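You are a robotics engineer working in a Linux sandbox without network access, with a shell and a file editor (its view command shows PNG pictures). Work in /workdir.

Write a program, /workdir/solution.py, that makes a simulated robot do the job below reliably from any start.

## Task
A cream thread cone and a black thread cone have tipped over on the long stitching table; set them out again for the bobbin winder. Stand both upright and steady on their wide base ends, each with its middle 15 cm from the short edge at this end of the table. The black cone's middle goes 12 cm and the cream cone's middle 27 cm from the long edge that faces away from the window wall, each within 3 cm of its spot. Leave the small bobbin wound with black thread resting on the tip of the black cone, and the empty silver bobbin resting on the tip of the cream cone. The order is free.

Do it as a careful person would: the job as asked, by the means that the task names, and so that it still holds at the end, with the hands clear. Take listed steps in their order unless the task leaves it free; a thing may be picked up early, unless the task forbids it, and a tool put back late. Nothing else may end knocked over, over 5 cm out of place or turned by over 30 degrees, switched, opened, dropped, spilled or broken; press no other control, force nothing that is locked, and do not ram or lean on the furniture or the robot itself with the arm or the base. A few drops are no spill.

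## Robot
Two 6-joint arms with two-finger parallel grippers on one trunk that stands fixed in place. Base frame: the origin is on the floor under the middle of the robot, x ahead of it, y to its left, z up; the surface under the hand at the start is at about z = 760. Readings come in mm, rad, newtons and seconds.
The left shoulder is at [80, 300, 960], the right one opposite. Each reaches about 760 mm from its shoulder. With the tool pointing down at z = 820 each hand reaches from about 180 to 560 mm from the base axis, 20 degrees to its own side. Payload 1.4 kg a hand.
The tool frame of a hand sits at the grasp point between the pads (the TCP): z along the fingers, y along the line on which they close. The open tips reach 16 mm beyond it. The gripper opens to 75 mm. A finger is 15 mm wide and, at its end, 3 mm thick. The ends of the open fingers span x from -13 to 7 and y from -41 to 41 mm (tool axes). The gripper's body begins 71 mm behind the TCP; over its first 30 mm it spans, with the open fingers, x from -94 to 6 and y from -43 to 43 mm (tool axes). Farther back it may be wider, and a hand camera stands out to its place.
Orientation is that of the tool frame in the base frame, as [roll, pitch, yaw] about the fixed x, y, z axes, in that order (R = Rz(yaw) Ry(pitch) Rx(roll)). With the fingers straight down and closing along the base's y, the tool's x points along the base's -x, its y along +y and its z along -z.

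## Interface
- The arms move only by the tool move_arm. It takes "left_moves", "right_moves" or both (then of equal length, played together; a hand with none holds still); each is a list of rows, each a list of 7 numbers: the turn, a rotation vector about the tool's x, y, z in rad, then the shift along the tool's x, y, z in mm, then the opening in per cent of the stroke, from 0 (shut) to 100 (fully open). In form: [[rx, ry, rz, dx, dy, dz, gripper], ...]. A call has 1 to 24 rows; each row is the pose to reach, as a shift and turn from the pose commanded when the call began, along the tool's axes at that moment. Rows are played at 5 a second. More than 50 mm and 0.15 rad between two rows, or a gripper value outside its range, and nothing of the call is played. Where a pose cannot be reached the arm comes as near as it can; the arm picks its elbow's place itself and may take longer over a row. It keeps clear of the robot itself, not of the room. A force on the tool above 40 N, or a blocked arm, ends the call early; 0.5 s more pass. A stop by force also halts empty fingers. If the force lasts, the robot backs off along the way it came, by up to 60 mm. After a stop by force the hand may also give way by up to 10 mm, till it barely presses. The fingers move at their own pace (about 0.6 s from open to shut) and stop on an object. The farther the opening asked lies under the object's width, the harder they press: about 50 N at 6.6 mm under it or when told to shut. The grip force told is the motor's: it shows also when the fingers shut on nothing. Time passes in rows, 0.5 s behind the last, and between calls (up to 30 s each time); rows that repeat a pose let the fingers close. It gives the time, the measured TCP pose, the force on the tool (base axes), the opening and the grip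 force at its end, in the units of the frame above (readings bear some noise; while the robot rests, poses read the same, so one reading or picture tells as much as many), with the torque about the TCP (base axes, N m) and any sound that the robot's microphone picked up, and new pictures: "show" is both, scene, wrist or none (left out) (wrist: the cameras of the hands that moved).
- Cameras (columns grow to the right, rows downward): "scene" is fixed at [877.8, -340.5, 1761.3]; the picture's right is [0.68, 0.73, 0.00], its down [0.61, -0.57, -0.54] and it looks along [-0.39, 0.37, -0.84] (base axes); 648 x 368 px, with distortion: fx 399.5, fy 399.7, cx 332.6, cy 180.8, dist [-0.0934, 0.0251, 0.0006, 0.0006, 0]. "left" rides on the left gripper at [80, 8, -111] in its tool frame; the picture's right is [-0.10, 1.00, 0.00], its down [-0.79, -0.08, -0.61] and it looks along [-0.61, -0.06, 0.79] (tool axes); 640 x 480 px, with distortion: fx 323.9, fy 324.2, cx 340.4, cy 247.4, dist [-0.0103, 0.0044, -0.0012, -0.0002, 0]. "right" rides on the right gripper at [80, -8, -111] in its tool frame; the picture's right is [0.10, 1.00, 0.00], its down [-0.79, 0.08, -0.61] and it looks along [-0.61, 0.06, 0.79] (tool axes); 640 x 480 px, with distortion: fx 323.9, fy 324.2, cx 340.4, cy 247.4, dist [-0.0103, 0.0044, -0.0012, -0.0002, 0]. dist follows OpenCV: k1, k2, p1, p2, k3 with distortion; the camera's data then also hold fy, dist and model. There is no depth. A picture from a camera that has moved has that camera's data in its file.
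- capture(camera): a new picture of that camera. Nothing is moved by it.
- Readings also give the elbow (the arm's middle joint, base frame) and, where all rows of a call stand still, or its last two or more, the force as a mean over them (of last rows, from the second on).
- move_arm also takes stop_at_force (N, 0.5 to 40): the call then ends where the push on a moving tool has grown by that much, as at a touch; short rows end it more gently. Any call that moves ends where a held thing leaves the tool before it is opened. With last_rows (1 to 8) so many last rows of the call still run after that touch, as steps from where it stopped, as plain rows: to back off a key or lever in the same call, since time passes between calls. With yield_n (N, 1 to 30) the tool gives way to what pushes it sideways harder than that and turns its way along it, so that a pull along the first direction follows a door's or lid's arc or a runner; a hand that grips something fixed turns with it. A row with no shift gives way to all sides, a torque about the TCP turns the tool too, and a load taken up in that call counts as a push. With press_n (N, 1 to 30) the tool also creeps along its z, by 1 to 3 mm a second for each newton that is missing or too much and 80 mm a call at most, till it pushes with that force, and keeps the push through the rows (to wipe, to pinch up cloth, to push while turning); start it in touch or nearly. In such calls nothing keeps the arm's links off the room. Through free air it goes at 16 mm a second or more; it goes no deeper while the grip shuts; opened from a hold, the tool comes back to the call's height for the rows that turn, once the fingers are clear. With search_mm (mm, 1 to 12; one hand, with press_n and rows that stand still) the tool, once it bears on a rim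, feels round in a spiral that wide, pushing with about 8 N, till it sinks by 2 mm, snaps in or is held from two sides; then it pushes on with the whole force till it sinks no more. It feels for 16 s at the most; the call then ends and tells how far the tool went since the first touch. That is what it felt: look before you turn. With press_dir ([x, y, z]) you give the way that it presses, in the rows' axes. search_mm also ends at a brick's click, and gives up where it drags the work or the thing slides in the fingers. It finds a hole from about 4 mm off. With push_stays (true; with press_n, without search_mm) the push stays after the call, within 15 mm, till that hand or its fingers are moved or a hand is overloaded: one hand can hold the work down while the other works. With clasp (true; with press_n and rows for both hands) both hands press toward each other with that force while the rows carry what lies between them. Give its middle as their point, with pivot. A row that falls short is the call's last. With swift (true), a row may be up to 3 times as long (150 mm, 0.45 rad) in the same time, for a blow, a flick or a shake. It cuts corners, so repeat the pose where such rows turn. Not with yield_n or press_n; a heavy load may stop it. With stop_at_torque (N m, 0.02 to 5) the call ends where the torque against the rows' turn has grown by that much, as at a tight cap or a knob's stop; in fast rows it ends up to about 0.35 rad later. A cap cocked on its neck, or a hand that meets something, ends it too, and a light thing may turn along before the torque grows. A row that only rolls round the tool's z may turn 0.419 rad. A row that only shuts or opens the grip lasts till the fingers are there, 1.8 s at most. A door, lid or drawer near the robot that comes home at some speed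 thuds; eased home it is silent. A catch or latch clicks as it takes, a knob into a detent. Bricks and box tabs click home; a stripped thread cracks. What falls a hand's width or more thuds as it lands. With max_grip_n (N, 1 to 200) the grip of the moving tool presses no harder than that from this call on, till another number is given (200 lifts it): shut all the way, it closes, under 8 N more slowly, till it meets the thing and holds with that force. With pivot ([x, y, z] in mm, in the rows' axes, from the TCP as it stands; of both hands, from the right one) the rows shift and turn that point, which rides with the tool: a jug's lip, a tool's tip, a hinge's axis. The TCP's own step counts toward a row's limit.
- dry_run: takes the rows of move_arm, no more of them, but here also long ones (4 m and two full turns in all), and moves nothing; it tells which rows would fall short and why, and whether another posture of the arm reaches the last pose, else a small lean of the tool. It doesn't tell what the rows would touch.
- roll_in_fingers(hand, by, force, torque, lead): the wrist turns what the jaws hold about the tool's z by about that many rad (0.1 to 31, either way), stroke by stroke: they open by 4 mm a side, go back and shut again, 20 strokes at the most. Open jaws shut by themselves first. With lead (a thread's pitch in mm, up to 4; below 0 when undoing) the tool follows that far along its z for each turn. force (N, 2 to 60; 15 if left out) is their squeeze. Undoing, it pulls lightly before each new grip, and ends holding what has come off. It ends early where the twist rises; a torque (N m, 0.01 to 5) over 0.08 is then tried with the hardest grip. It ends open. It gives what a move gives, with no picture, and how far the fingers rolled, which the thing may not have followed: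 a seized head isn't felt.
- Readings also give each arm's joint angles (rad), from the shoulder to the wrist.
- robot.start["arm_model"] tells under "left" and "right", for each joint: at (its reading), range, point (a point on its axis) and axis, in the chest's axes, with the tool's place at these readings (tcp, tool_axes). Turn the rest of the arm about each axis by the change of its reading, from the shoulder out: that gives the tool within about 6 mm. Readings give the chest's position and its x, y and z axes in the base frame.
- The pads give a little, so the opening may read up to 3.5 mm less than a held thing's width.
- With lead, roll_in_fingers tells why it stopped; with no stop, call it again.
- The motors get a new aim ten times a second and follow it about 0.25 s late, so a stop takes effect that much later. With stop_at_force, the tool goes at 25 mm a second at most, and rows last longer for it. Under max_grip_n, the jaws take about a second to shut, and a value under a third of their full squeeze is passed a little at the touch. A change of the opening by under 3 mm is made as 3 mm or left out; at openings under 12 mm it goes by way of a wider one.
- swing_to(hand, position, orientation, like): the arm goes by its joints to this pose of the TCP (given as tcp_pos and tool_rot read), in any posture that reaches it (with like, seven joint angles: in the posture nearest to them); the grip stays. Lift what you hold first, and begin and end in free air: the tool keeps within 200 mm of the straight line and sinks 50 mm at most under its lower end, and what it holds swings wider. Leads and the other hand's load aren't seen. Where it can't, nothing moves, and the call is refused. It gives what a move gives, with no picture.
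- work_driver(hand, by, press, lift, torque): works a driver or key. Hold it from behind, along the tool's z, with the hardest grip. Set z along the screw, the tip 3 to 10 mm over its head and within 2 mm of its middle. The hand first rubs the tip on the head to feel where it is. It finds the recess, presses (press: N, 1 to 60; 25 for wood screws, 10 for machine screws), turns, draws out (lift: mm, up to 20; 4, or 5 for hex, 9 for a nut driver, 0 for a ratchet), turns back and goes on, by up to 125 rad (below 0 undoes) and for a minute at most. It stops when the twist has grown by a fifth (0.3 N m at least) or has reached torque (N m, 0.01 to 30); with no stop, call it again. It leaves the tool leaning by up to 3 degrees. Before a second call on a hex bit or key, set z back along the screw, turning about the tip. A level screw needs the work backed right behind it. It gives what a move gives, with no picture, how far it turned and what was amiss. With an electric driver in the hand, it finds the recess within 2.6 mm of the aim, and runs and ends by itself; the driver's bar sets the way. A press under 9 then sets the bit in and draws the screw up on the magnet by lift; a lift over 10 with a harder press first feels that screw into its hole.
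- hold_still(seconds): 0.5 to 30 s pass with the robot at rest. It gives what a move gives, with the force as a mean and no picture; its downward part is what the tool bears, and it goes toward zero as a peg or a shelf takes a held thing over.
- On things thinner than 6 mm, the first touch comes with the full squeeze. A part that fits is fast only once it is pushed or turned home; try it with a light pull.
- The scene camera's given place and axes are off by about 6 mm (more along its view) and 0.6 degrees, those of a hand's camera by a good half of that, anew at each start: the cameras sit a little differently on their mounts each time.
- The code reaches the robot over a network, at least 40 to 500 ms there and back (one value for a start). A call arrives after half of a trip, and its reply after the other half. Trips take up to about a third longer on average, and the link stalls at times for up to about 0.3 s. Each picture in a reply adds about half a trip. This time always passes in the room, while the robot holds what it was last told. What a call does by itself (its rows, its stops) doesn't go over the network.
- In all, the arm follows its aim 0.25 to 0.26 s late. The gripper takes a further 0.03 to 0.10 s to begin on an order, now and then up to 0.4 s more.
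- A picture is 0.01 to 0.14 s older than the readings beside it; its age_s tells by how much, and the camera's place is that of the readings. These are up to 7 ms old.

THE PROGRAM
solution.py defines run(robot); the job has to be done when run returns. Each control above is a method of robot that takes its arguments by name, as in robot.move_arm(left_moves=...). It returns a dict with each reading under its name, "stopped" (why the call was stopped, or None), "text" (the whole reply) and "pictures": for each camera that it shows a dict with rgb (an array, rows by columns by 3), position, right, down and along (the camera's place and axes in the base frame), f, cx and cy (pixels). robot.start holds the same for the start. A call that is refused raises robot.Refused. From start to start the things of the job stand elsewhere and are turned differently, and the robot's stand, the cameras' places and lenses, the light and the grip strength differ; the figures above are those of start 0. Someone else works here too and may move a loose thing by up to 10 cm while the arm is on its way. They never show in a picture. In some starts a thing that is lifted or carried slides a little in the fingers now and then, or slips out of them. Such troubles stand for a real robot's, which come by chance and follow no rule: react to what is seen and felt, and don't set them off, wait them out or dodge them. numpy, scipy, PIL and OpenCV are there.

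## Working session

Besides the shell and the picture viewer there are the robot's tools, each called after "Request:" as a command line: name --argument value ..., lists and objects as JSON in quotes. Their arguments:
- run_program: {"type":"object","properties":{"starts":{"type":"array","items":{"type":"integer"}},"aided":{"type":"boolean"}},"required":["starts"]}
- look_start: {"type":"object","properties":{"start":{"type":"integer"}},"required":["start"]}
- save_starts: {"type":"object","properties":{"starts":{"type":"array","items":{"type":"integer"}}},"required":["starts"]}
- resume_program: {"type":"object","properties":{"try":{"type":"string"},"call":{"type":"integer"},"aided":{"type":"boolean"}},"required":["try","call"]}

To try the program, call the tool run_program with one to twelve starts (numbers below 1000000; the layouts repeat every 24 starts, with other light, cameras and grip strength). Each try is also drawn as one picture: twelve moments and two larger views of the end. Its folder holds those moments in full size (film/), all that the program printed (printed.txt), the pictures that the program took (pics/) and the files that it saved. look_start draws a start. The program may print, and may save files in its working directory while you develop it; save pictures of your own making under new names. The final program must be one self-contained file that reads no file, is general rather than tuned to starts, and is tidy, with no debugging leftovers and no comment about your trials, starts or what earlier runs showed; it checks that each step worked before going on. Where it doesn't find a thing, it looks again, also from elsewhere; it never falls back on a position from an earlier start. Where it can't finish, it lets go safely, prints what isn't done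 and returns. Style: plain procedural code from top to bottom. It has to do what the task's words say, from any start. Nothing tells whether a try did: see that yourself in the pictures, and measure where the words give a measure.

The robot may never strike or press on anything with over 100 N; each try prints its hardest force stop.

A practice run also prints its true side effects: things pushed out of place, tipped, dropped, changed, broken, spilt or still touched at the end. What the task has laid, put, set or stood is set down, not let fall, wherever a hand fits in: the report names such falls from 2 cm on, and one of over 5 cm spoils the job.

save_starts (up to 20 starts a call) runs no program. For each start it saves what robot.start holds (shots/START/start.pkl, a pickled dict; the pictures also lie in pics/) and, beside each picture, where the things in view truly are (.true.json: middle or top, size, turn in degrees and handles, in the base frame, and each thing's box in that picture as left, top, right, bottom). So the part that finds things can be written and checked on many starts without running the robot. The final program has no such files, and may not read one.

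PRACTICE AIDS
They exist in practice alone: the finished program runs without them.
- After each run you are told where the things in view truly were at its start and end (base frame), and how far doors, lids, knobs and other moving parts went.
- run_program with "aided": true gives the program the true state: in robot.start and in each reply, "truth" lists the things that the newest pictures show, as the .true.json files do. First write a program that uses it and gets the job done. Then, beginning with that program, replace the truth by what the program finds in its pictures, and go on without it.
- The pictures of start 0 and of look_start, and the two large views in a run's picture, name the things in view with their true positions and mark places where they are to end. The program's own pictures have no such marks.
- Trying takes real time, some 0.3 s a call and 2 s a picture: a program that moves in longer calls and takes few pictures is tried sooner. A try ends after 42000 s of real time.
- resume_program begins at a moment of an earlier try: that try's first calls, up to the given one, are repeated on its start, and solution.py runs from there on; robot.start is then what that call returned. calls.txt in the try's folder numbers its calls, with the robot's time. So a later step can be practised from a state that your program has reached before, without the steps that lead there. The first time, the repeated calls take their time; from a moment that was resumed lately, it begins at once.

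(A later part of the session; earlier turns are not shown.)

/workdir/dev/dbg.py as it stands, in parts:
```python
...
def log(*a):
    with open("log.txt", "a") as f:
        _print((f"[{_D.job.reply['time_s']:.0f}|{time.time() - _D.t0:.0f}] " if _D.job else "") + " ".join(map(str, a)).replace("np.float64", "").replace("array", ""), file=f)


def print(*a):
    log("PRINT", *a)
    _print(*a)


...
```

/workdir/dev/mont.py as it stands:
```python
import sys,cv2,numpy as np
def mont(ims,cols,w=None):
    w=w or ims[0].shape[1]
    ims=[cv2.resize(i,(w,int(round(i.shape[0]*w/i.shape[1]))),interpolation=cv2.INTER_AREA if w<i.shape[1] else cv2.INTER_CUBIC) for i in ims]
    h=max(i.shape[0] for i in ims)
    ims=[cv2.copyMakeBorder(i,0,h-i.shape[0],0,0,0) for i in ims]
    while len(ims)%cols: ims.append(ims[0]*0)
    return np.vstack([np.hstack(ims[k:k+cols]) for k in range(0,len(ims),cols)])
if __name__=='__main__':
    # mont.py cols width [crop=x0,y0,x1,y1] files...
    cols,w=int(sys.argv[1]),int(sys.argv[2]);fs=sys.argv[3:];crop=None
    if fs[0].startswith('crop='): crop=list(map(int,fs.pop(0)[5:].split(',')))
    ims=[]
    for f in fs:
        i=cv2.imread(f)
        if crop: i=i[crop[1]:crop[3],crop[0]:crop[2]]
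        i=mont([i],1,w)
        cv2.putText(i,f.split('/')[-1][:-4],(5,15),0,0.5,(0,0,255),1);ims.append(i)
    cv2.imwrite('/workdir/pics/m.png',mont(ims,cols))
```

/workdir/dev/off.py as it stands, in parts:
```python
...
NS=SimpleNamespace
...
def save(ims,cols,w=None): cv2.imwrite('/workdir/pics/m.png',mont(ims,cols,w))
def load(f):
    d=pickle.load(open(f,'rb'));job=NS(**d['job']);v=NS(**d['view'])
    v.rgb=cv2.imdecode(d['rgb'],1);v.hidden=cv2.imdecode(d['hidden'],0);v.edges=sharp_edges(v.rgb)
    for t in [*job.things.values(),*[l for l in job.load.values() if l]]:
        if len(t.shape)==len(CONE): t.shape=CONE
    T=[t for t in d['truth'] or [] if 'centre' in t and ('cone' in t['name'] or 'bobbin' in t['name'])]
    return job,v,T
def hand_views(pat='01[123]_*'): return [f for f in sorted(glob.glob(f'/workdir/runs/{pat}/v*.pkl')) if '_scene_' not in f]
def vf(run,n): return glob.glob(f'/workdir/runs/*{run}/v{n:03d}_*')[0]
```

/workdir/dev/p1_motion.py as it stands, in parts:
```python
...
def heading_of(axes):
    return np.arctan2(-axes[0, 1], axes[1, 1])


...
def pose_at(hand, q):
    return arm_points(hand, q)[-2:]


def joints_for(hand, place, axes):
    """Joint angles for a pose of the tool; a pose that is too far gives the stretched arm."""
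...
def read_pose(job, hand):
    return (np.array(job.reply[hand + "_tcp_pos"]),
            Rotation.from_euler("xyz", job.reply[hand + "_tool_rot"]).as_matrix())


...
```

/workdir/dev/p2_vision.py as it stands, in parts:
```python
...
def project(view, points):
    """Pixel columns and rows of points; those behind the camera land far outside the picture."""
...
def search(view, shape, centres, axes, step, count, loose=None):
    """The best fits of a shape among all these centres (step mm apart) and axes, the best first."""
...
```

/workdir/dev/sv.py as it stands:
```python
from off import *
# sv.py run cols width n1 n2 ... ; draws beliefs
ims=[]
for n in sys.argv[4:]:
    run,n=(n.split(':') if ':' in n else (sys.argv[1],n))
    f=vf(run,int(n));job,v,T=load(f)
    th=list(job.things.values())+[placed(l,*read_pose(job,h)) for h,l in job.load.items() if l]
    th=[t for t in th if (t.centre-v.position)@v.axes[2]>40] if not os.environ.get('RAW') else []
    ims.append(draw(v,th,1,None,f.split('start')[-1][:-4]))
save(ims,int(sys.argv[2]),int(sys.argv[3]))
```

```bash
cd /workdir/runs; grep -v "  mv " 014_start105/log.txt | sed 's/TRUE.*empty /TRUE empty/' | cut -c1-200 | awk '/attend_to === empty/{f=1} f' | head -120
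```

```text
[257|1005] attend_to === empty
[257|1005] pick_up === empty ['tip', 'aside']
[257|1005] plan_grasp -> empty ['tip', 'aside'] right cost -0.82 [669.1 -74.7 779.4] head 12 lean 45 op 48.0 room 6
[267|1033]   LOOK 54 right hover_over TRUE empty [682.0, -76.0, 766.0] 0; bobbin [531.0, -12.0, 765.0] 0
[267|1033] sight -> None [0.0]
[267|1034] cones_in -> 
[267|1035] bobbins_in -> (0.70 [582.3  28.  797.5] ax [-14  -4  99]) (0.49 [595.   48.4 779.6] ax [ -1  -1 100])
[267|1035] take_in -> (['wound'], 'clutter', 0, 'mounts', {'left': 0, 'right': 4})
[267|1035] sight -> None [(0.29), (0.1), (0.05)]
[267|1035] PRINT Setback: the empty bobbin is not where it was.
[267|1035] recover === 
[267|1035] attend_to === empty
[267|1035] hunt === empty
[271|1047]   LOOK 55 right hunt TRUE empty [682.0, -76.0, 766.0] 0; bobbin [531.0, -12.0, 765.0] 0
[271|1047] sight -> None [0.0]
[271|1050] cones_in -> (0.45 [652.7  86.7 800.8] ax [-98 -18  -5])black
[271|1051] bobbins_in -> (0.80 [697.8 -58.  786.5] ax [ -4   0 100]) (0.45 [733.8 -46.  759.6] ax [  5   2 100])
[271|1051] take_in -> (['black', 'empty'], 'clutter', 3, 'mounts', {'left': 0, 'right': 4})
[271|1051] pick_up === empty ['tip', 'aside']
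[271|1051] PRINT Setback: there is no room to take the empty bobbin.
[271|1051] recover === 
[271|1051] attend_to === empty
[271|1051] hunt === empty
[277|1069]   LOOK 56 right hunt TRUE empty [682.0, -76.0, 766.0] 0; bobbin [531.0, -12.0, 765.0] 0
[277|1069] sight -> None [0.0]
[277|1071] cones_in -> 
[277|1072] bobbins_in -> (0.76 [673.5 -59.7 782.1] ax [ -4   0 100])
[277|1072] take_in -> (['wound'], 'clutter', 6, 'mounts', {'left': 0, 'right': 4})
[283|1094]   LOOK 57 right hunt TRUE empty [682.0, -76.0, 766.0] 0; bobbin [531.0, -12.0, 765.0] 0
[283|1094] sight -> None [0.0]
[283|1096] cones_in -> (0.69 [655.3  77.3 810.7] ax [-98  -4 -21])black
[283|1097] bobbins_in -> (0.71 [562.3   7.9 765. ] ax [ -5   2 100]) (0.76 [711.6 -63.4 793.7] ax [ -4   0 100]) (0.46 [755.8 -39.3 762.2] ax [  3   2 100])
[283|1097] take_in -> (['black', 'empty', 'wound'], 'clutter', 2, 'mounts', {'left': 0, 'right': 4})
[283|1097] pick_up === empty ['tip', 'aside']
[283|1097] plan_grasp -> empty ['tip', 'aside'] right cost -1.91 [557.7   8.8 775. ] head -12 lean 30 op 48.0 room 26
[290|1118]   LOOK 58 right hover_over TRUE empty [682.0, -76.0, 766.0] 0; bobbin [531.0, -12.0, 765.0] 0
[290|1118] sight -> None [(0.01)]
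[290|1121] cones_in -> (0.48 [639.7 103.4 812. ] ax [-99  -6 -13])black
[290|1121] bobbins_in -> (0.67 [547.9  20.5 770.6] ax [ -6  -2 100]) (0.60 [702.8 -43.5 785.3] ax [ -7   0 100])
[290|1121] take_in -> (['black', 'empty', 'wound'], 'clutter', 1, 'mounts', {'left': 0, 'right': 4})
[290|1121] plan_grasp -> empty ['tip', 'aside'] right cost -2.06 [543.4  21.5 780.6] head -12 lean 30 op 48.0 room 34
[297|1139]   LOOK 59 right hover_over TRUE empty [682.0, -76.0, 766.0] 0; bobbin [531.0, -12.0, 765.0] 0
[297|1139] sight -> None [(0.06), (0.1), (0.09)]
[297|1139] sight -> (0.65 [554.6  20.7 784.9] ax [-13  -4  99]) moved [ 6.7  0.2 14.3]
[297|1139] plan_grasp -> empty ['tip', 'aside'] right cost -1.99 [550.   20.7 794.9] head -0 lean 30 op 48.0 room 38
[299|1148]   LOOK 60 right reach_round TRUE empty [682.0, -76.0, 766.0] 0; bobbin [531.0, -12.0, 765.0] 0
[299|1148] sight -> None [(0.08), (0.08), (0.08)]
[299|1148] PRINT Setback: the empty bobbin is not where it was.
[299|1148] recover === 
[301|1154] attend_to === empty
[301|1154] hunt === empty
[304|1164]   LOOK 61 right hunt TRUE empty [682.0, -76.0, 766.0] 0; bobbin [531.0, -12.0, 765.0] 0
[304|1164] sight -> None [0.0]
[304|1167] cones_in -> (0.67 [604.4  71.4 761.4] ax [-99  -6  -8])black
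[304|1167] bobbins_in -> (0.73 [645.2 -68.4 751.3] ax [  3   1 100]) (0.70 [510.8  -6.9 730.5] ax [  0   1 100])
[304|1167] take_in -> (['black', 'wound', 'empty'], 'clutter', 10, 'mounts', {'left': 0, 'right': 6})
[304|1167] pick_up === empty ['tip', 'aside']
[304|1167] plan_grasp -> empty ['tip', 'aside'] right cost -2.39 [508.9  -7.3 741.4] head 12 lean 15 op 48.0 room 27
[310|1186]   LOOK 62 right hover_over TRUE empty [682.0, -76.0, 766.0] 0; bobbin [531.0, -12.0, 765.0] 0
[310|1186] sight -> None [(0.01)]
[310|1188] cones_in -> (0.74 [639.2  93.3 818.3] ax [-98  -5 -18])black
[310|1188] bobbins_in -> (0.73 [552.6  18.9 769.6] ax [ -5  -2 100])
[310|1188] take_in -> (['black', 'empty'], 'clutter', 0, 'mounts', {'left': 0, 'right': 7})
[310|1189] plan_grasp -> empty ['tip', 'aside'] right cost -2.10 [548.1  17.9 779.6] head 12 lean 30 op 48.0 room 30
[316|1209]   LOOK 63 right hover_over TRUE empty [682.0, -76.0, 766.0] 0; bobbin [531.0, -12.0, 765.0] 0
[316|1209] sight -> None [(0.36), (0.34), (0.36)]
[316|1209] sight -> None [(0.34), (0.36), (0.05)]
[316|1209] sight -> (0.68 [539.5  15.1 771.5] ax [-11  -2  99]) moved [-13.1  -3.8   1.9]
[316|1210] plan_grasp -> empty ['tip', 'aside'] right cost -2.34 [536.2  14.4 782. ] head 12 lean 23 op 48.0 room 34
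[319|1217]   LOOK 64 right reach_round TRUE empty [682.0, -76.0, 766.0] 0; bobbin [531.0, -12.0, 765.0] 0
[319|1218] sight -> (0.69 [550.8  18.8 780. ] ax [-13  -6  99]) moved [11.3  3.7  8.5]
[319|1218] touch_down === right
[319|1218] PRINT Setback: the right arm does not reach.
[319|1218] recover === 
[321|1224] attend_to === empty
[321|1224] pick_up === empty ['tip', 'aside']
[321|1224] plan_grasp -> empty ['tip', 'aside'] right cost -1.95 [546.5  17.  790.1] head 24 lean 30 op 48.0 room 27
[325|1238]   LOOK 65 right hover_over TRUE empty [682.0, -76.0, 766.0] 0; bobbin [531.0, -12.0, 765.0] 0
[325|1238] sight -> None [0.0]
[325|1241] cones_in -> 
[325|1241] bobbins_in -> (0.72 [631.  -83.6 733.3] ax [ -1   2 100])
[325|1241] take_in -> (['wound'], 'clutter', 8, 'mounts', {'left': 0, 'right': 8})
[325|1241] sight -> None [(0.09), (0.27), (0.25)]
[325|1241] PRINT Setback: the empty bobbin is not where it was.
[325|1241] recover === 
[331|1257] attend_to === empty
[331|1257] hunt === empty
[333|1264]   LOOK 66 right hunt TRUE empty [682.0, -76.0, 766.0] 0; bobbin [531.0, -12.0, 765.0] 0
[333|1264] sight -> None [0.0]
[333|1267] cones_in -> (0.67 [636.4  96.3 825.4] ax [-98  -5 -18])black
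[333|1267] bobbins_in -> (0.68 [552.4  22.5 776. ] ax [ -6  -2 100])
[333|1267] take_in -> (['black', 'empty'], 'clutter', 0, 'mounts', {'left': 0, 'right': 8})
[333|1267] pick_up === empty ['tip', 'aside']
[333|1267] plan_grasp -> empty ['tip', 'aside'] right cost -1.88 [547.7  22.5 786. ] head -0 lean 30 op 48.0 room 25
[339|1282]   LOOK 67 right hover_over TRUE empty [682.0, -76.0, 766.0] 0; bobbin [531.0, -12.0, 765.0] 0
[339|1282] sight -> None [0.0]
[339|1285] cones_in -> 
[339|1285] bobbins_in -> (0.69 [547.6  20.6 771.6] ax [ -7  -2 100]) (0.63 [700.6 -44.1 788.4] ax [ -6  -2 100])
[339|1285] take_in -> (['empty', 'wound'], 'clutter', 2, 'mounts', {'left': 0, 'right': 8})
[339|1285] plan_grasp -> empty ['tip', 'aside'] right cost -2.02 [543.1  21.6 781.7] head -12 lean 30 op 48.0 room 26
[345|1301]   LOOK 68 right hover_over TRUE empty [682.0, -76.0, 766.0] 0; bobbin [531.0, -12.0, 765.0] 0
[345|1301] sight -> None [(0.05), (0.06)]
[345|1302] sight -> (0.66 [556.3  22.4 791.6] ax [-14  -7  99]) moved [ 8.6  1.7 19.9]
[345|1302] plan_grasp -> empty ['tip', 'aside'] right cost -1.99 [551.6  22.4 801.6] head -0 lean 30 op 48.0 room 28
[352|1321]   LOOK 69 right reach_round TRUE empty [682.0, -76.0, 766.0] 0; bobbin [531.0, -12.0, 765.0] 0
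[352|1321] sight -> None [(0.08), (0.08), (0.09)]
[352|1321] PRINT Setback: the empty bobbin is not where it was.
[352|1321] recover === 
[354|1326] attend_to === empty
[354|1326] hunt === empty
[357|1337]   LOOK 70 right hunt TRUE empty [682.0, -76.0, 766.0] 0; bobbin [531.0, -12.0, 765.0] 0
[357|1337] sight -> None [0.0]
[357|1340] cones_in -> 
[357|1341] bobbins_in -> (0.73 [626.4 -79.6 733.8] ax [  0   2 100])
[357|1341] take_in -> (['wound'], 'clutter', 10, 'mounts', {'left': 0, 'right': 9})
[364|1357]   LOOK 71 right hunt TRUE empty [682.0, -76.0, 766.0] 0; bobbin [531.0, -12.0, 765.0] 0
[364|1357] sight -> None [0.0]
[364|1360] cones_in -> (0.70 [654.4  77.1 810.2] ax [-98  -4 -21])black
[364|1361] bobbins_in -> (0.79 [711.5 -63.2 792.8] ax [ -4   0 100]) (0.71 [562.    8.  764.3] ax [ -5   1 100]) (0.46 [753.8 -40.2 762.9] ax [  3   1 100])
[364|1361] take_in -> (['black', 'wound', 'empty'], 'clutter', 2, 'mounts', {'left': 0, 'right': 9})
```

```bash
cd /workdir/runs; grep -v "  mv " 014_start96/log.txt | sed 's/TRUE.*//' | cut -c1-200 | head -130
```

```text
[5|22]   LOOK 0 scene find_table 
[5|23] table_in -> (([256.5, 154. , 760. ]), (0.1469191430612773))
[9|42]   LOOK 1 right survey 
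[9|46] cones_in -> (0.48 [614.9 -62.3 763.9] ax [-100   -2   -6])cream
[9|47] bobbins_in -> (0.72 [387.6 -77.8 739.7] ax [  2   3 100]) (0.55 [ 519.4 -359.6  774.6] ax [  0   2 100])
[9|47] take_in -> (['cream', 'wound', 'empty'], 'clutter', 13, 'mounts', {'left': 0, 'right': 1})
[16|78]   LOOK 2 right survey 
[16|81] cones_in -> (0.62 [605.4  46.2 767.8] ax [-100   -6   -7])black (0.61 [ 854.9 -381.9  818. ] ax [  0   8 100])None (0.62 [614.2 -62.8 770.6] ax [-99 -11  -2])cream
[16|82] bobbins_in -> 
[16|82] take_in -> (['black', 'cream'], 'clutter', 16, 'mounts', {'left': 0, 'right': 1})
[22|108]   LOOK 3 right survey 
[22|111] cones_in -> (0.61 [ 851.5 -391.4  817.6] ax [  0   9 100])None (0.63 [616.9 -68.7 766.3] ax [-100  -10   -2])cream (0.66 [612.8  47.4 754.1] ax [-100   -7   -3])black
[22|111] bobbins_in -> 
[22|111] take_in -> (['cream', 'black'], 'clutter', 21, 'mounts', {'left': 0, 'right': 1})
[22|111] attend_to === black
[22|111] pick_up === wound ['aside']
[22|111] plan_grasp -> wound ['aside'] right cost -2.33 [385.8 -78.2 750.6] head 12 lean 15 op 48.0 room 41
[29|142]   LOOK 4 right hover_over 
[29|145] cones_in -> (0.59 [624.8 -52.7 773.4] ax [-99 -11  -6])cream
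[29|146] bobbins_in -> (0.67 [399.  -76.2 748.9] ax [  2   4 100])
[29|146] take_in -> (['cream', 'wound'], 'clutter', 0, 'mounts', {'left': 0, 'right': 2})
[29|146] plan_grasp -> wound ['aside'] right cost -2.45 [397.1 -76.6 759.8] head 12 lean 15 op 48.0 room 41
[36|176]   LOOK 5 right hover_over 
[36|176] sight -> (0.72 [403.7 -70.  751.2] ax [  4   8 100]) moved [4.7 6.2 2.3]
[36|176] plan_grasp -> wound ['aside'] right cost -2.54 [401.8 -70.4 762.1] head 12 lean 15 op 48.0 room 41
[38|186]   LOOK 6 right reach_round 
[38|186] sight -> (0.74 [402.8 -66.7 753.9] ax [  5   9 100]) moved [-0.9  3.4  2.7]
[38|186] touch_down === right
[41|202]   LOOK 7 right reach_round 
[41|202] sight -> (0.71 [403.3 -66.4 754.3] ax [  4   9 100]) moved [0.5 0.3 0.4]
[43|212]   LOOK 8 right reach_round 
[43|212] sight -> (0.70 [401.5 -67.9 754.8] ax [ 6  9 99]) moved [ 7.3  1.2 -8.4]
[43|212] touch_down === right
[46|230]   LOOK 9 right reach_round 
[46|230] sight -> (0.65 [405.1 -67.9 754.6] ax [  5   9 100]) moved [ 3.6  0.  -0.2]
[46|230] reach_round -> (0.00 [ 0.3 -1.2 11.5] ax [-30   6 -95])
[50|249] name_by_feel -> ('wound', 22.6, 'wound')
[51|260]   LOOK 10 right check_load 
[51|260] check_load -> ('(0.00 [-6.   1.1 17.9] ax [-21   2 -98])', [(0.65)])
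[51|260] put_aside === right
[55|279]   LOOK 11 right check_load 
[55|279] check_load -> ('(0.00 [-5.9  0.8 19.6] ax [-20   0 -98])', [(0.7)])
[55|279] carry -> aside [ 452.  -230.8  781.9] head -4 lean 15
[55|279] touch_down === right
[60|308] let_go === right
[64|326] pick_up === black ['spot']
[64|326] plan_grasp -> black ['spot'] left cost -3.14 [598.9  46.4 756.7] head 4 lean 30 op 75.0 room 22
[72|360]   LOOK 12 left hover_over 
[72|362] cones_in -> (0.69 [637.6  56.8 795. ] ax [-99  -4 -11])black
[72|363] bobbins_in -> 
[72|363] take_in -> (['black'], 'clutter', 3, 'mounts', {'left': 0, 'right': 4})
[72|363] plan_grasp -> black ['spot'] left cost -3.62 [623.7  56.2 796.5] head 3 lean 45 op 75.0 room 35
[77|388]   LOOK 13 left hover_over 
[77|388] sight -> None [(0.07), (0.15)]
[77|388] sight -> (0.62 [637.7  57.5 795.4] ax [-99  -5 -11]) moved [0.1 0.7 0.5]
[77|389] plan_grasp -> black ['spot'] left cost -3.73 [623.8  56.8 797. ] head 3 lean 45 op 75.0 room 35
[80|399]   LOOK 14 left reach_round 
[80|399] sight -> (0.60 [637.3  57.3 794.8] ax [-99  -5 -11]) moved [-0.4 -0.1 -0.6]
[81|408]   LOOK 15 left reach_round 
[81|408] sight -> None [(0.67)]
[81|408] PRINT Setback: the black cone is not where it was.
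[81|408] recover === 
[84|418] attend_to === cream
[84|418] pick_up === cream ['spot']
[84|418] plan_grasp -> cream ['spot'] right cost -3.20 [610.9 -54.2 775.6] head 6 lean 30 op 75.0 room 41
[94|454]   LOOK 16 right hover_over 
[94|457] cones_in -> (0.71 [621.4  50.6 767.6] ax [-100   -9   -2])black (0.63 [626.5 -62.6 779.7] ax [-100   -9   -2])cream
[94|458] bobbins_in -> 
[94|458] take_in -> (['black', 'cream'], 'clutter', 4, 'mounts', {'left': 0, 'right': 4})
[94|458] plan_grasp -> cream ['spot'] right cost -3.54 [612.6 -63.8 782.5] head 5 lean 30 op 75.0 room 41
[100|480]   LOOK 17 right hover_over 
[100|480] sight -> (0.68 [626.4  53.4 767.6] ax [-100   -9   -3]) moved [5.1 2.8 0.1]
[100|481] sight -> (0.66 [631.4 -60.7 778.9] ax [-100   -9   -2]) moved [ 4.9  1.9 -0.8]
[100|481] plan_grasp -> cream ['spot'] right cost -3.58 [617.5 -61.9 781.7] head 5 lean 30 op 75.0 room 41
[103|492]   LOOK 18 right reach_round 
[103|492] sight -> (0.63 [635.7 -55.5 779.3] ax [-100   -9   -2]) moved [4.2 5.2 0.3]
[103|492] PRINT Setback: the right arm does not reach.
[103|492] recover === 
[104|497] attend_to === black
[104|497] pick_up === black ['spot', 'aside']
[104|497] plan_grasp -> black ['spot', 'aside'] right cost -3.13 [612.5  52.2 770.2] head 5 lean 45 op 75.0 room 8
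[107|508]   LOOK 19 right hover_over 
[107|511] cones_in -> 
[107|511] bobbins_in -> 
[107|511] take_in -> ([], 'clutter', 0, 'mounts', {'left': 0, 'right': 4})
[107|511] sight -> None [(0.05), (0.07), (0.08)]
[107|511] PRINT Setback: the black cone is not where it was.
[107|511] recover === 
[107|511] attend_to === cream
[107|511] pick_up === cream ['spot', 'aside']
[107|512] plan_grasp -> cream ['spot', 'aside'] right cost -3.54 [621.7 -56.8 781.9] head 5 lean 45 op 75.0 room 20
[112|529]   LOOK 20 right hover_over 
[112|535] cones_in -> (0.69 [622.1  48.7 767.3] ax [-100   -9   -2])black (0.62 [627.  -64.5 779.6] ax [-100   -9   -1])cream
[112|536] bobbins_in -> 
[112|536] take_in -> (['black', 'cream'], 'clutter', 7, 'mounts', {'left': 0, 'right': 4})
[112|536] plan_grasp -> cream ['spot', 'aside'] right cost -3.57 [613.1 -65.8 782.4] head 5 lean 30 op 75.0 room 41
[118|555]   LOOK 21 right hover_over 
[118|555] sight -> (0.65 [626.6  53.3 767.1] ax [-100   -9   -3]) moved [ 4.5  4.6 -0.2]
[118|555] sight -> (0.63 [631.5 -60.8 778.4] ax [-100   -9   -2]) moved [ 4.5  3.7 -1.2]
[118|556] plan_grasp -> cream ['spot', 'aside'] right cost -3.58 [617.6 -62.1 781.1] head 5 lean 30 op 75.0 room 41
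[120|563]   LOOK 22 right reach_round 
[120|563] sight -> (0.64 [635.3 -56.5 779. ] ax [-100   -9   -3]) moved [3.7 4.4 0.6]
[120|563] PRINT Setback: the right arm does not reach.
[120|563] recover === 
[122|568] attend_to === black
[122|568] pick_up === black ['spot', 'aside']
[122|568] plan_grasp -> black ['spot', 'aside'] right cost -3.07 [612.6  52.  769.7] head 5 lean 45 op 75.0 room 8
[125|579]   LOOK 23 right hover_over 
[125|580] cones_in -> 
[125|580] bobbins_in -> 
[125|580] take_in -> ([], 'clutter', 0, 'mounts', {'left': 0, 'right': 4})
[125|580] sight -> None [(0.05), (0.07), (0.07)]
[125|580] PRINT Setback: the black cone is not where it was.
[125|580] recover === 
[125|580] attend_to === cream
[125|580] pick_up === cream ['spot', 'aside']
[125|581] plan_grasp -> cream ['spot', 'aside'] right cost -3.53 [621.3 -57.8 781.6] head 5 lean 45 op 75.0 room 20
[129|598]   LOOK 24 right hover_over 
[129|601] cones_in -> (0.69 [622.5  50.4 767.6] ax [-100   -9   -2])black (0.61 [627.  -63.1 780.3] ax [-100   -9   -1])cream
[129|602] bobbins_in -> 
[129|602] take_in -> (['black', 'cream'], 'clutter', 5, 'mounts', {'left': 0, 'right': 4})
[129|602] plan_grasp -> cream ['spot', 'aside'] right cost -3.56 [613.1 -64.4 783.1] head 5 lean 30 op 75.0 room 41
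[135|621]   LOOK 25 right hover_over 
[135|622] sight -> (0.65 [626.5  52.8 767.5] ax [-100   -9   -3]) moved [ 3.9  2.4 -0.1]
[135|622] sight -> (0.66 [631.5 -61.2 778.6] ax [-100   -9   -2]) moved [ 4.5  2.  -1.6]
[135|622] plan_grasp -> cream ['spot', 'aside'] right cost -3.58 [617.5 -62.4 781.4] head 5 lean 30 op 75.0 room 41
[137|630]   LOOK 26 right reach_round 
[137|630] sight -> (0.64 [635.4 -56.  779. ] ax [-100   -9   -3]) moved [3.9 5.2 0.4]
[137|630] PRINT Setback: the right arm does not reach.
[137|630] recover === 
```

```bash
cd /workdir/dev; export OMP_NUM_THREADS=1 OPENBLAS_NUM_THREADS=1
python3 sv.py 014_start105 3 560 58 59 60 61 62 63 64 65 68
cat > t33.py <<'E'
from off import *
np.set_printoptions(precision=2,suppress=True,linewidth=220)
for n in range(54,72):
    job,v,T=load(vf('014_start105',n));p,R=read_pose(job,'right')
    print(n,p,np.degrees(heading_of(R)).round(),np.degrees(np.arccos(-R[2,2])).round(),np.array(job.reply['right_joint angles']),job.reply['right_force'],job.reply['right_moment'])
E
python3 t33.py; grep -n "" ../runs/014_start105/log.txt | sed 's/TRUE.*//' | awk '/LOOK 58 /{f=1} f' | head -50 | cut -c1-200
```

```text
54 [609.  -89.9 908.8] 15.0 32.0 [0.38 1.05 0.   0.59 0.94 1.63 0.1 ] [-10.7, -4.9, -1.5] [0.04, -0.07, 0.0]
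55 [585.  -97.8 928.9] 15.0 29.0 [0.38 0.96 0.   0.65 1.02 1.62 0.1 ] [10.5, 3.7, 2.6] [-0.09, 0.1, 0.03]
56 [555.7 -57.2 930.9] -0.0 45.0 [0.54 0.64 0.   1.31 0.48 1.94 0.4 ] [9.4, 5.8, 1.2] [-0.03, 0.08, 0.01]
57 [ 537.  -188.   975.7] 15.0 30.0 [ 0.23  0.55  0.    1.18  0.9   1.55 -0.03] [-0.4, 0.6, -2.7] [-0.01, -0.08, -0.03]
58 [486.7  30.1 902. ] -15.0 30.0 [0.73 0.98 0.   0.7  1.15 2.   0.92] [-9.0, -9.2, -2.4] [0.04, 0.0, 0.09]
59 [538.7  23.1 820. ] -12.0 30.0 [0.65 1.23 0.   0.56 1.   1.96 0.79] [-2.7, -1.7, -1.1] [0.06, -0.05, -0.1]
60 [547.4  20.4 812.6] 0.0 30.0 [0.63 1.18 0.   0.7  0.83 1.87 0.56] [4.1, 3.8, 0.0] [-0.03, 0.04, -0.05]
61 [471.4  -3.2 914.6] 15.0 27.0 [0.66 0.7  0.   1.16 0.84 1.76 0.35] [9.0, 7.2, 2.5] [-0.11, 0.04, -0.07]
62 [467.5 -17.7 901. ] 15.0 15.0 [0.61 0.88 0.   0.86 1.15 1.65 0.33] [-7.9, -4.6, -2.5] [0.04, -0.07, -0.05]
63 [538.2  14.4 819.8] 12.0 30.0 [0.61 1.05 0.   0.92 0.69 1.77 0.36] [-10.9, -8.4, 0.2] [0.03, -0.05, 0.08]
64 [534.9  16.4 804.9] 12.0 24.0 [0.6  1.2  0.   0.67 0.89 1.71 0.36] [-10.7, -8.0, 1.1] [-0.02, -0.04, -0.02]
65 [483.2 -22.2 889.7] 30.0 26.0 [0.59 0.69 0.   1.27 0.72 1.6  0.06] [9.0, 6.5, 1.5] [-0.08, 0.07, -0.05]
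66 [460.6  -7.2 920.9] 15.0 27.0 [0.67 0.65 0.   1.22 0.84 1.77 0.35] [4.0, 2.5, 0.9] [-0.03, 0.03, 0.09]
67 [473.6  18.9 894.1] 0.0 28.0 [0.71 0.82 0.   1.03 0.92 1.9  0.64] [-3.3, -3.6, -0.4] [0.04, 0.01, 0.04]
68 [530.2  19.  821. ] -12.0 29.0 [0.66 1.19 0.   0.63 0.99 1.96 0.79] [-12.4, -9.8, -0.4] [0.1, -0.03, 0.03]
69 [541.   17.7 809.5] -0.0 28.0 [0.63 1.18 0.   0.69 0.87 1.87 0.56] [3.5, 3.0, 0.5] [-0.02, 0.02, -0.01]
70 [470.3  -4.4 915.8] 15.0 26.0 [0.66 0.72 0.   1.12 0.89 1.76 0.35] [9.1, 6.2, 2.0] [-0.03, 0.03, -0.02]
71 [ 532.1 -190.6  971.5] 15.0 27.0 [ 0.23  0.57  0.    1.16  0.94  1.57 -0.04] [4.7, 0.9, 1.5] [-0.04, -0.03, -0.06]
370:[290|1118]   LOOK 58 right hover_over 
371:[290|1118] sight -> None [(0.01)]
372:[290|1121] cones_in -> (0.48 [639.7 103.4 812. ] ax [-99  -6 -13])black
373:[290|1121] bobbins_in -> (0.67 [547.9  20.5 770.6] ax [ -6  -2 100]) (0.60 [702.8 -43.5 785.3] ax [ -7   0 100])
374:[290|1121] take_in -> (['black', 'empty', 'wound'], 'clutter', 1, 'mounts', {'left': 0, 'right': 4})
375:[290|1121] plan_grasp -> empty ['tip', 'aside'] right cost -2.06 [543.4  21.5 780.6] head -12 lean 30 op 48.0 room 34
376:[297|1137]       mv right 6 at [538.7  23.1 820. ] defl [ 0.2  0.3 -1.4] F [-2.7, -1.7, -1.1] op 48.0 0.0 
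377:[297|1139]   LOOK 59 right hover_over 
378:[297|1139] sight -> None [(0.06), (0.1), (0.09)]
379:[297|1139] sight -> (0.65 [554.6  20.7 784.9] ax [-13  -4  99]) moved [ 6.7  0.2 14.3]
380:[297|1139] plan_grasp -> empty ['tip', 'aside'] right cost -1.99 [550.   20.7 794.9] head -0 lean 30 op 48.0 room 38
381:[299|1146]       mv right 1 at [547.4  20.4 812.6] defl [-0.5  0.6 -5.6] F [4.1, 3.8, 0.0] op 48.0 0.1 
382:[299|1148]   LOOK 60 right reach_round 
383:[299|1148] sight -> None [(0.08), (0.08), (0.08)]
384:[299|1148] PRINT Setback: the empty bobbin is not where it was.
385:[299|1148] recover === 
386:[301|1154]       mv right 1 at [548.6  22.3 867.5] defl [1.6 2.2 8.6] F [-11.8, -8.5, -1.6] op 48.0 0.1 
387:[301|1154] attend_to === empty
388:[301|1154] hunt === empty
389:[304|1162]       mv right 9 at [471.4  -3.2 914.6] defl [  0.   -4.2 -18.1] F [9.0, 7.2, 2.5] op 74.9 0.1 
390:[304|1164]   LOOK 61 right hunt 
391:[304|1164] sight -> None [0.0]
392:[304|1167] cones_in -> (0.67 [604.4  71.4 761.4] ax [-99  -6  -8])black
393:[304|1167] bobbins_in -> (0.73 [645.2 -68.4 751.3] ax [  3   1 100]) (0.70 [510.8  -6.9 730.5] ax [  0   1 100])
394:[304|1167] take_in -> (['black', 'wound', 'empty'], 'clutter', 10, 'mounts', {'left': 0, 'right': 6})
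395:[304|1167] pick_up === empty ['tip', 'aside']
396:[304|1167] plan_grasp -> empty ['tip', 'aside'] right cost -2.39 [508.9  -7.3 741.4] head 12 lean 15 op 48.0 room 27
397:[310|1184]       mv right 6 at [467.5 -17.7 901. ] defl [-0.   1.8  3.9] F [-7.9, -4.6, -2.5] op 74.9 0.1 
398:[310|1186]   LOOK 62 right hover_over 
399:[310|1186] sight -> None [(0.01)]
400:[310|1188] cones_in -> (0.74 [639.2  93.3 818.3] ax [-98  -5 -18])black
401:[310|1188] bobbins_in -> (0.73 [552.6  18.9 769.6] ax [ -5  -2 100])
402:[310|1188] take_in -> (['black', 'empty'], 'clutter', 0, 'mounts', {'left': 0, 'right': 7})
403:[310|1189] plan_grasp -> empty ['tip', 'aside'] right cost -2.10 [548.1  17.9 779.6] head 12 lean 30 op 48.0 room 30
404:[316|1207]       mv right 7 at [538.2  14.4 819.8] defl [-0.  -1.6  4.6] F [-10.9, -8.4, 0.2] op 47.6 0.0 
405:[316|1209]   LOOK 63 right hover_over 
406:[316|1209] sight -> None [(0.36), (0.34), (0.36)]
407:[316|1209] sight -> None [(0.34), (0.36), (0.05)]
408:[316|1209] sight -> (0.68 [539.5  15.1 771.5] ax [-11  -2  99]) moved [-13.1  -3.8   1.9]
409:[316|1210] plan_grasp -> empty ['tip', 'aside'] right cost -2.34 [536.2  14.4 782. ] head 12 lean 23 op 48.0 room 34
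410:[319|1216]       mv right 1 at [534.9  16.4 804.9] defl [1.1 3.6 6.3] F [-10.7, -8.0, 1.1] op 47.6 0.1 
411:[319|1217]   LOOK 64 right reach_round 
412:[319|1218] sight -> (0.69 [550.8  18.8 780. ] ax [-13  -6  99]) moved [11.3  3.7  8.5]
413:[319|1218] touch_down === right
414:[319|1218] PRINT Setback: the right arm does not reach.
415:[319|1218] recover === 
416:[321|1224]       mv right 1 at [530.8  14.  848.3] defl [-3.6 -2.   2. ] F [-26.6, -18.1, -4.6] op 47.6 0.1 
417:[321|1224] attend_to === empty
418:[321|1224] pick_up === empty ['tip', 'aside']
419:[321|1224] plan_grasp -> empty ['tip', 'aside'] right cost -1.95 [546.5  17.  790.1] head 24 lean 30 op 48.0 room 27
```

View /workdir/pics/m.png

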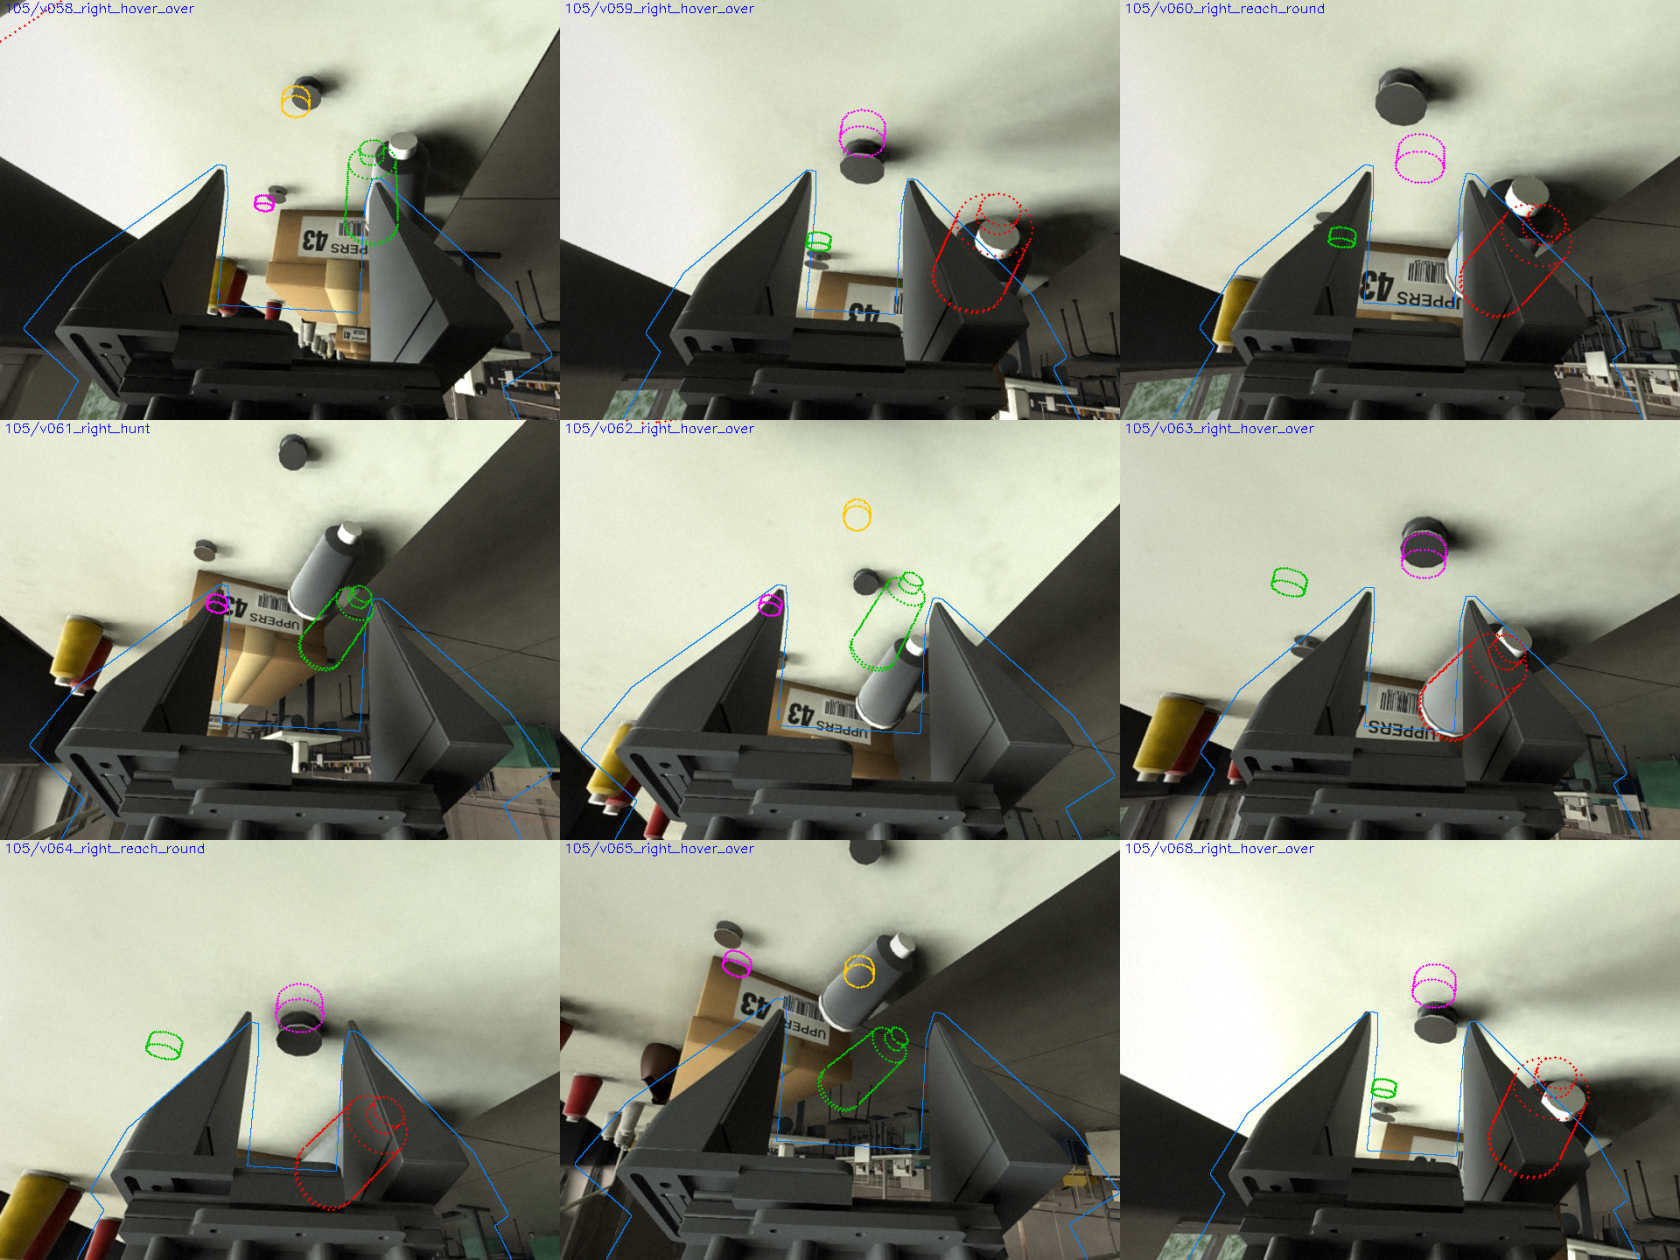

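```bash
cd /workdir/dev; export OMP_NUM_THREADS=1 OPENBLAS_NUM_THREADS=1
cat > t34.py <<'E'
from off import *
from scipy.optimize import least_squares
d=pickle.load(open(vf('014_start105',61),'rb'));print(d['truth'][:3])
def err(f):
    d=pickle.load(open(f,'rb'));v=NS(**d['view']);job=NS(**d['job']);hand=f.split('_')[-3 if 0 else 0]
    hand='left' if '_left_' in f else 'right'
    q=joints_for(hand,*read_pose(job,hand));p,R=pose_at(hand,q)
    cp=R.T@(v.position-p);ca=v.axes@R
    P=[];U=[]
    for t in d['truth'] or []:
        if 'centre' in t and 'box' in t and ('cone' in t['name'] or 'bobbin' in t['name']):
            b=t['box']
            if b[0]>2 and b[1]>2 and b[2]<637 and b[3]<477 and 'bobbin' in t['name']: P.append(t['centre']);U.append([(b[0]+b[2])/2,(b[1]+b[3])/2])
    if not P: return None
    P=np.array(P,float);U=np.array(U)
    def res(x):
        p,R=pose_at(hand,q+[0,0,0,x[0],x[1],0]);w=NS(**vars(v));w.position=p+R@cp;w.axes=ca@R.T
        return (project(w,P)-U).ravel()
    r=least_squares(res,[0,0]);return hand,q,np.degrees(r.x),np.abs(r.fun).max()
if __name__=='__main__':
    out=[]
    for f in hand_views('01[1234]_*'):
        e=err(f)
        if e: out.append((f,)+e)
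    pickle.dump(out,open('errs.pkl','wb'));print(len(out))
E
python3 t34.py
```

```text
[{'name': 'thread cone', 'centre': [397.0, -129.0, 822.0], 'size': [66.0, 66.0, 125.0], 'yaw': -51.0, 'tilt': 0, 'foot_top_z': [760.0, 885.0]}, {'name': 'thread cone', 'centre': [634.0, 67.0, 787.0], 'size': [66.0, 66.0, 125.0], 'yaw': -90.0, 'tilt': 96, 'foot_top_z': [740.0, 833.0]}, {'name': 'empty bobbin', 'centre': [682.0, -76.0, 766.0], 'size': [26.0, 25.0, 12.0], 'yaw': -52.0, 'tilt': 0, 'foot_top_z': [760.0, 772.0]}]
0
```

```bash
cd /workdir/dev; export OMP_NUM_THREADS=1 OPENBLAS_NUM_THREADS=1
cat > t34.py <<'E'
from off import *
import re
from scipy.optimize import least_squares
def err(f,fits):
    d=pickle.load(open(f,'rb'));v=NS(**d['view']);job=NS(**d['job'])
    hand='left' if '_left_' in f else 'right'
    q=joints_for(hand,*read_pose(job,hand));p,R=pose_at(hand,q)
    cp=R.T@(v.position-p);ca=v.axes@R
    T=np.array([t['centre'] for t in d['truth'] or [] if 'centre' in t and ('cone' in t['name'] or 'bobbin' in t['name'])],float)
    if not len(T): return None
    best=None
    for c in fits:
        for t in T:
            if np.linalg.norm(c-t)>95: continue
            def res(x):
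                p2,R2=pose_at(hand,q+[0,0,0,x[0],x[1],0]);return p2+R2@(R.T@(c-p))-t
            r=least_squares(res,[0,0]);e=np.linalg.norm(r.fun)+np.degrees(np.abs(r.x)).sum()
            if best is None or e<best[0]: best=(e,np.degrees(r.x),r.fun)
    return best and (hand,q,best[1],best[2],job.reply[hand+'_force'],job.reply[hand+'_moment'],job.load[hand] is not None)
if __name__=='__main__':
    out=[]
    for run in sorted(glob.glob('/workdir/runs/'+sys.argv[1])):
        if not os.path.exists(run+'/log.txt'): continue
        fits={};n=None
        for l in open(run+'/log.txt'):
            m=re.search(r'LOOK (\d+) (\w+)',l)
            if m: n=int(m.group(1)) if m.group(2)!='scene' else None
            if n is not None and re.search(r'(cones_in|bobbins_in|sight) ->',l):
                for m in re.finditer(r'\((\d\.\d\d) \[([^\]]*)\]',l):
                    if float(m.group(1))>.55: fits.setdefault(n,[]).append(np.array(m.group(2).split(),float))
        for n,fs in fits.items():
            f=glob.glob(f'{run}/v{n:03d}_*')[0];e=err(f,fs)
            if e: out.append((f,)+e)
    pickle.dump(out,open('errs.pkl','wb'));print(len(out))
E
python3 t34.py '01[34]_*'
cat > t35.py <<'E'
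from off import *
E=pickle.load(open('errs.pkl','rb'))
runs=sorted({e[0].split('/')[3] for e in E if '014' in e[0]}) if len(sys.argv)<2 else sorted({e[0].split('/')[3] for e in E})
ims=[]
for r in runs:
  im=np.full((400,420,3),255,np.uint8)
  for a in range(-10,11,5): cv2.line(im,(0,200-a*16),(420,200-a*16),(200,200,200));cv2.putText(im,str(a),(0,200-a*16),0,.4,(0,0,0))
  for a in range(0,70,15): cv2.line(im,(40+a*6,0),(40+a*6,400),(200,200,200));cv2.putText(im,str(a),(40+a*6,395),0,.4,(0,0,0))
  for e in E:
    if r+'/' in e[0]:
        lean=180-np.degrees(e[2][1:4].sum())
        cv2.circle(im,(int(40+lean*6),int(200-e[3][0]*16)),3,(0,0,255) if e[1]=='right' else (255,0,0),-1)
        cv2.circle(im,(int(40+lean*6),int(200-e[3][1]*16)),2,(0,160,255) if e[1]=='right' else (200,200,0),1)
  cv2.putText(im,r,(100,15),0,.5,(0,0,0));ims.append(im)
save(ims,4)
E
python3 t35.py
```

```text
475
```

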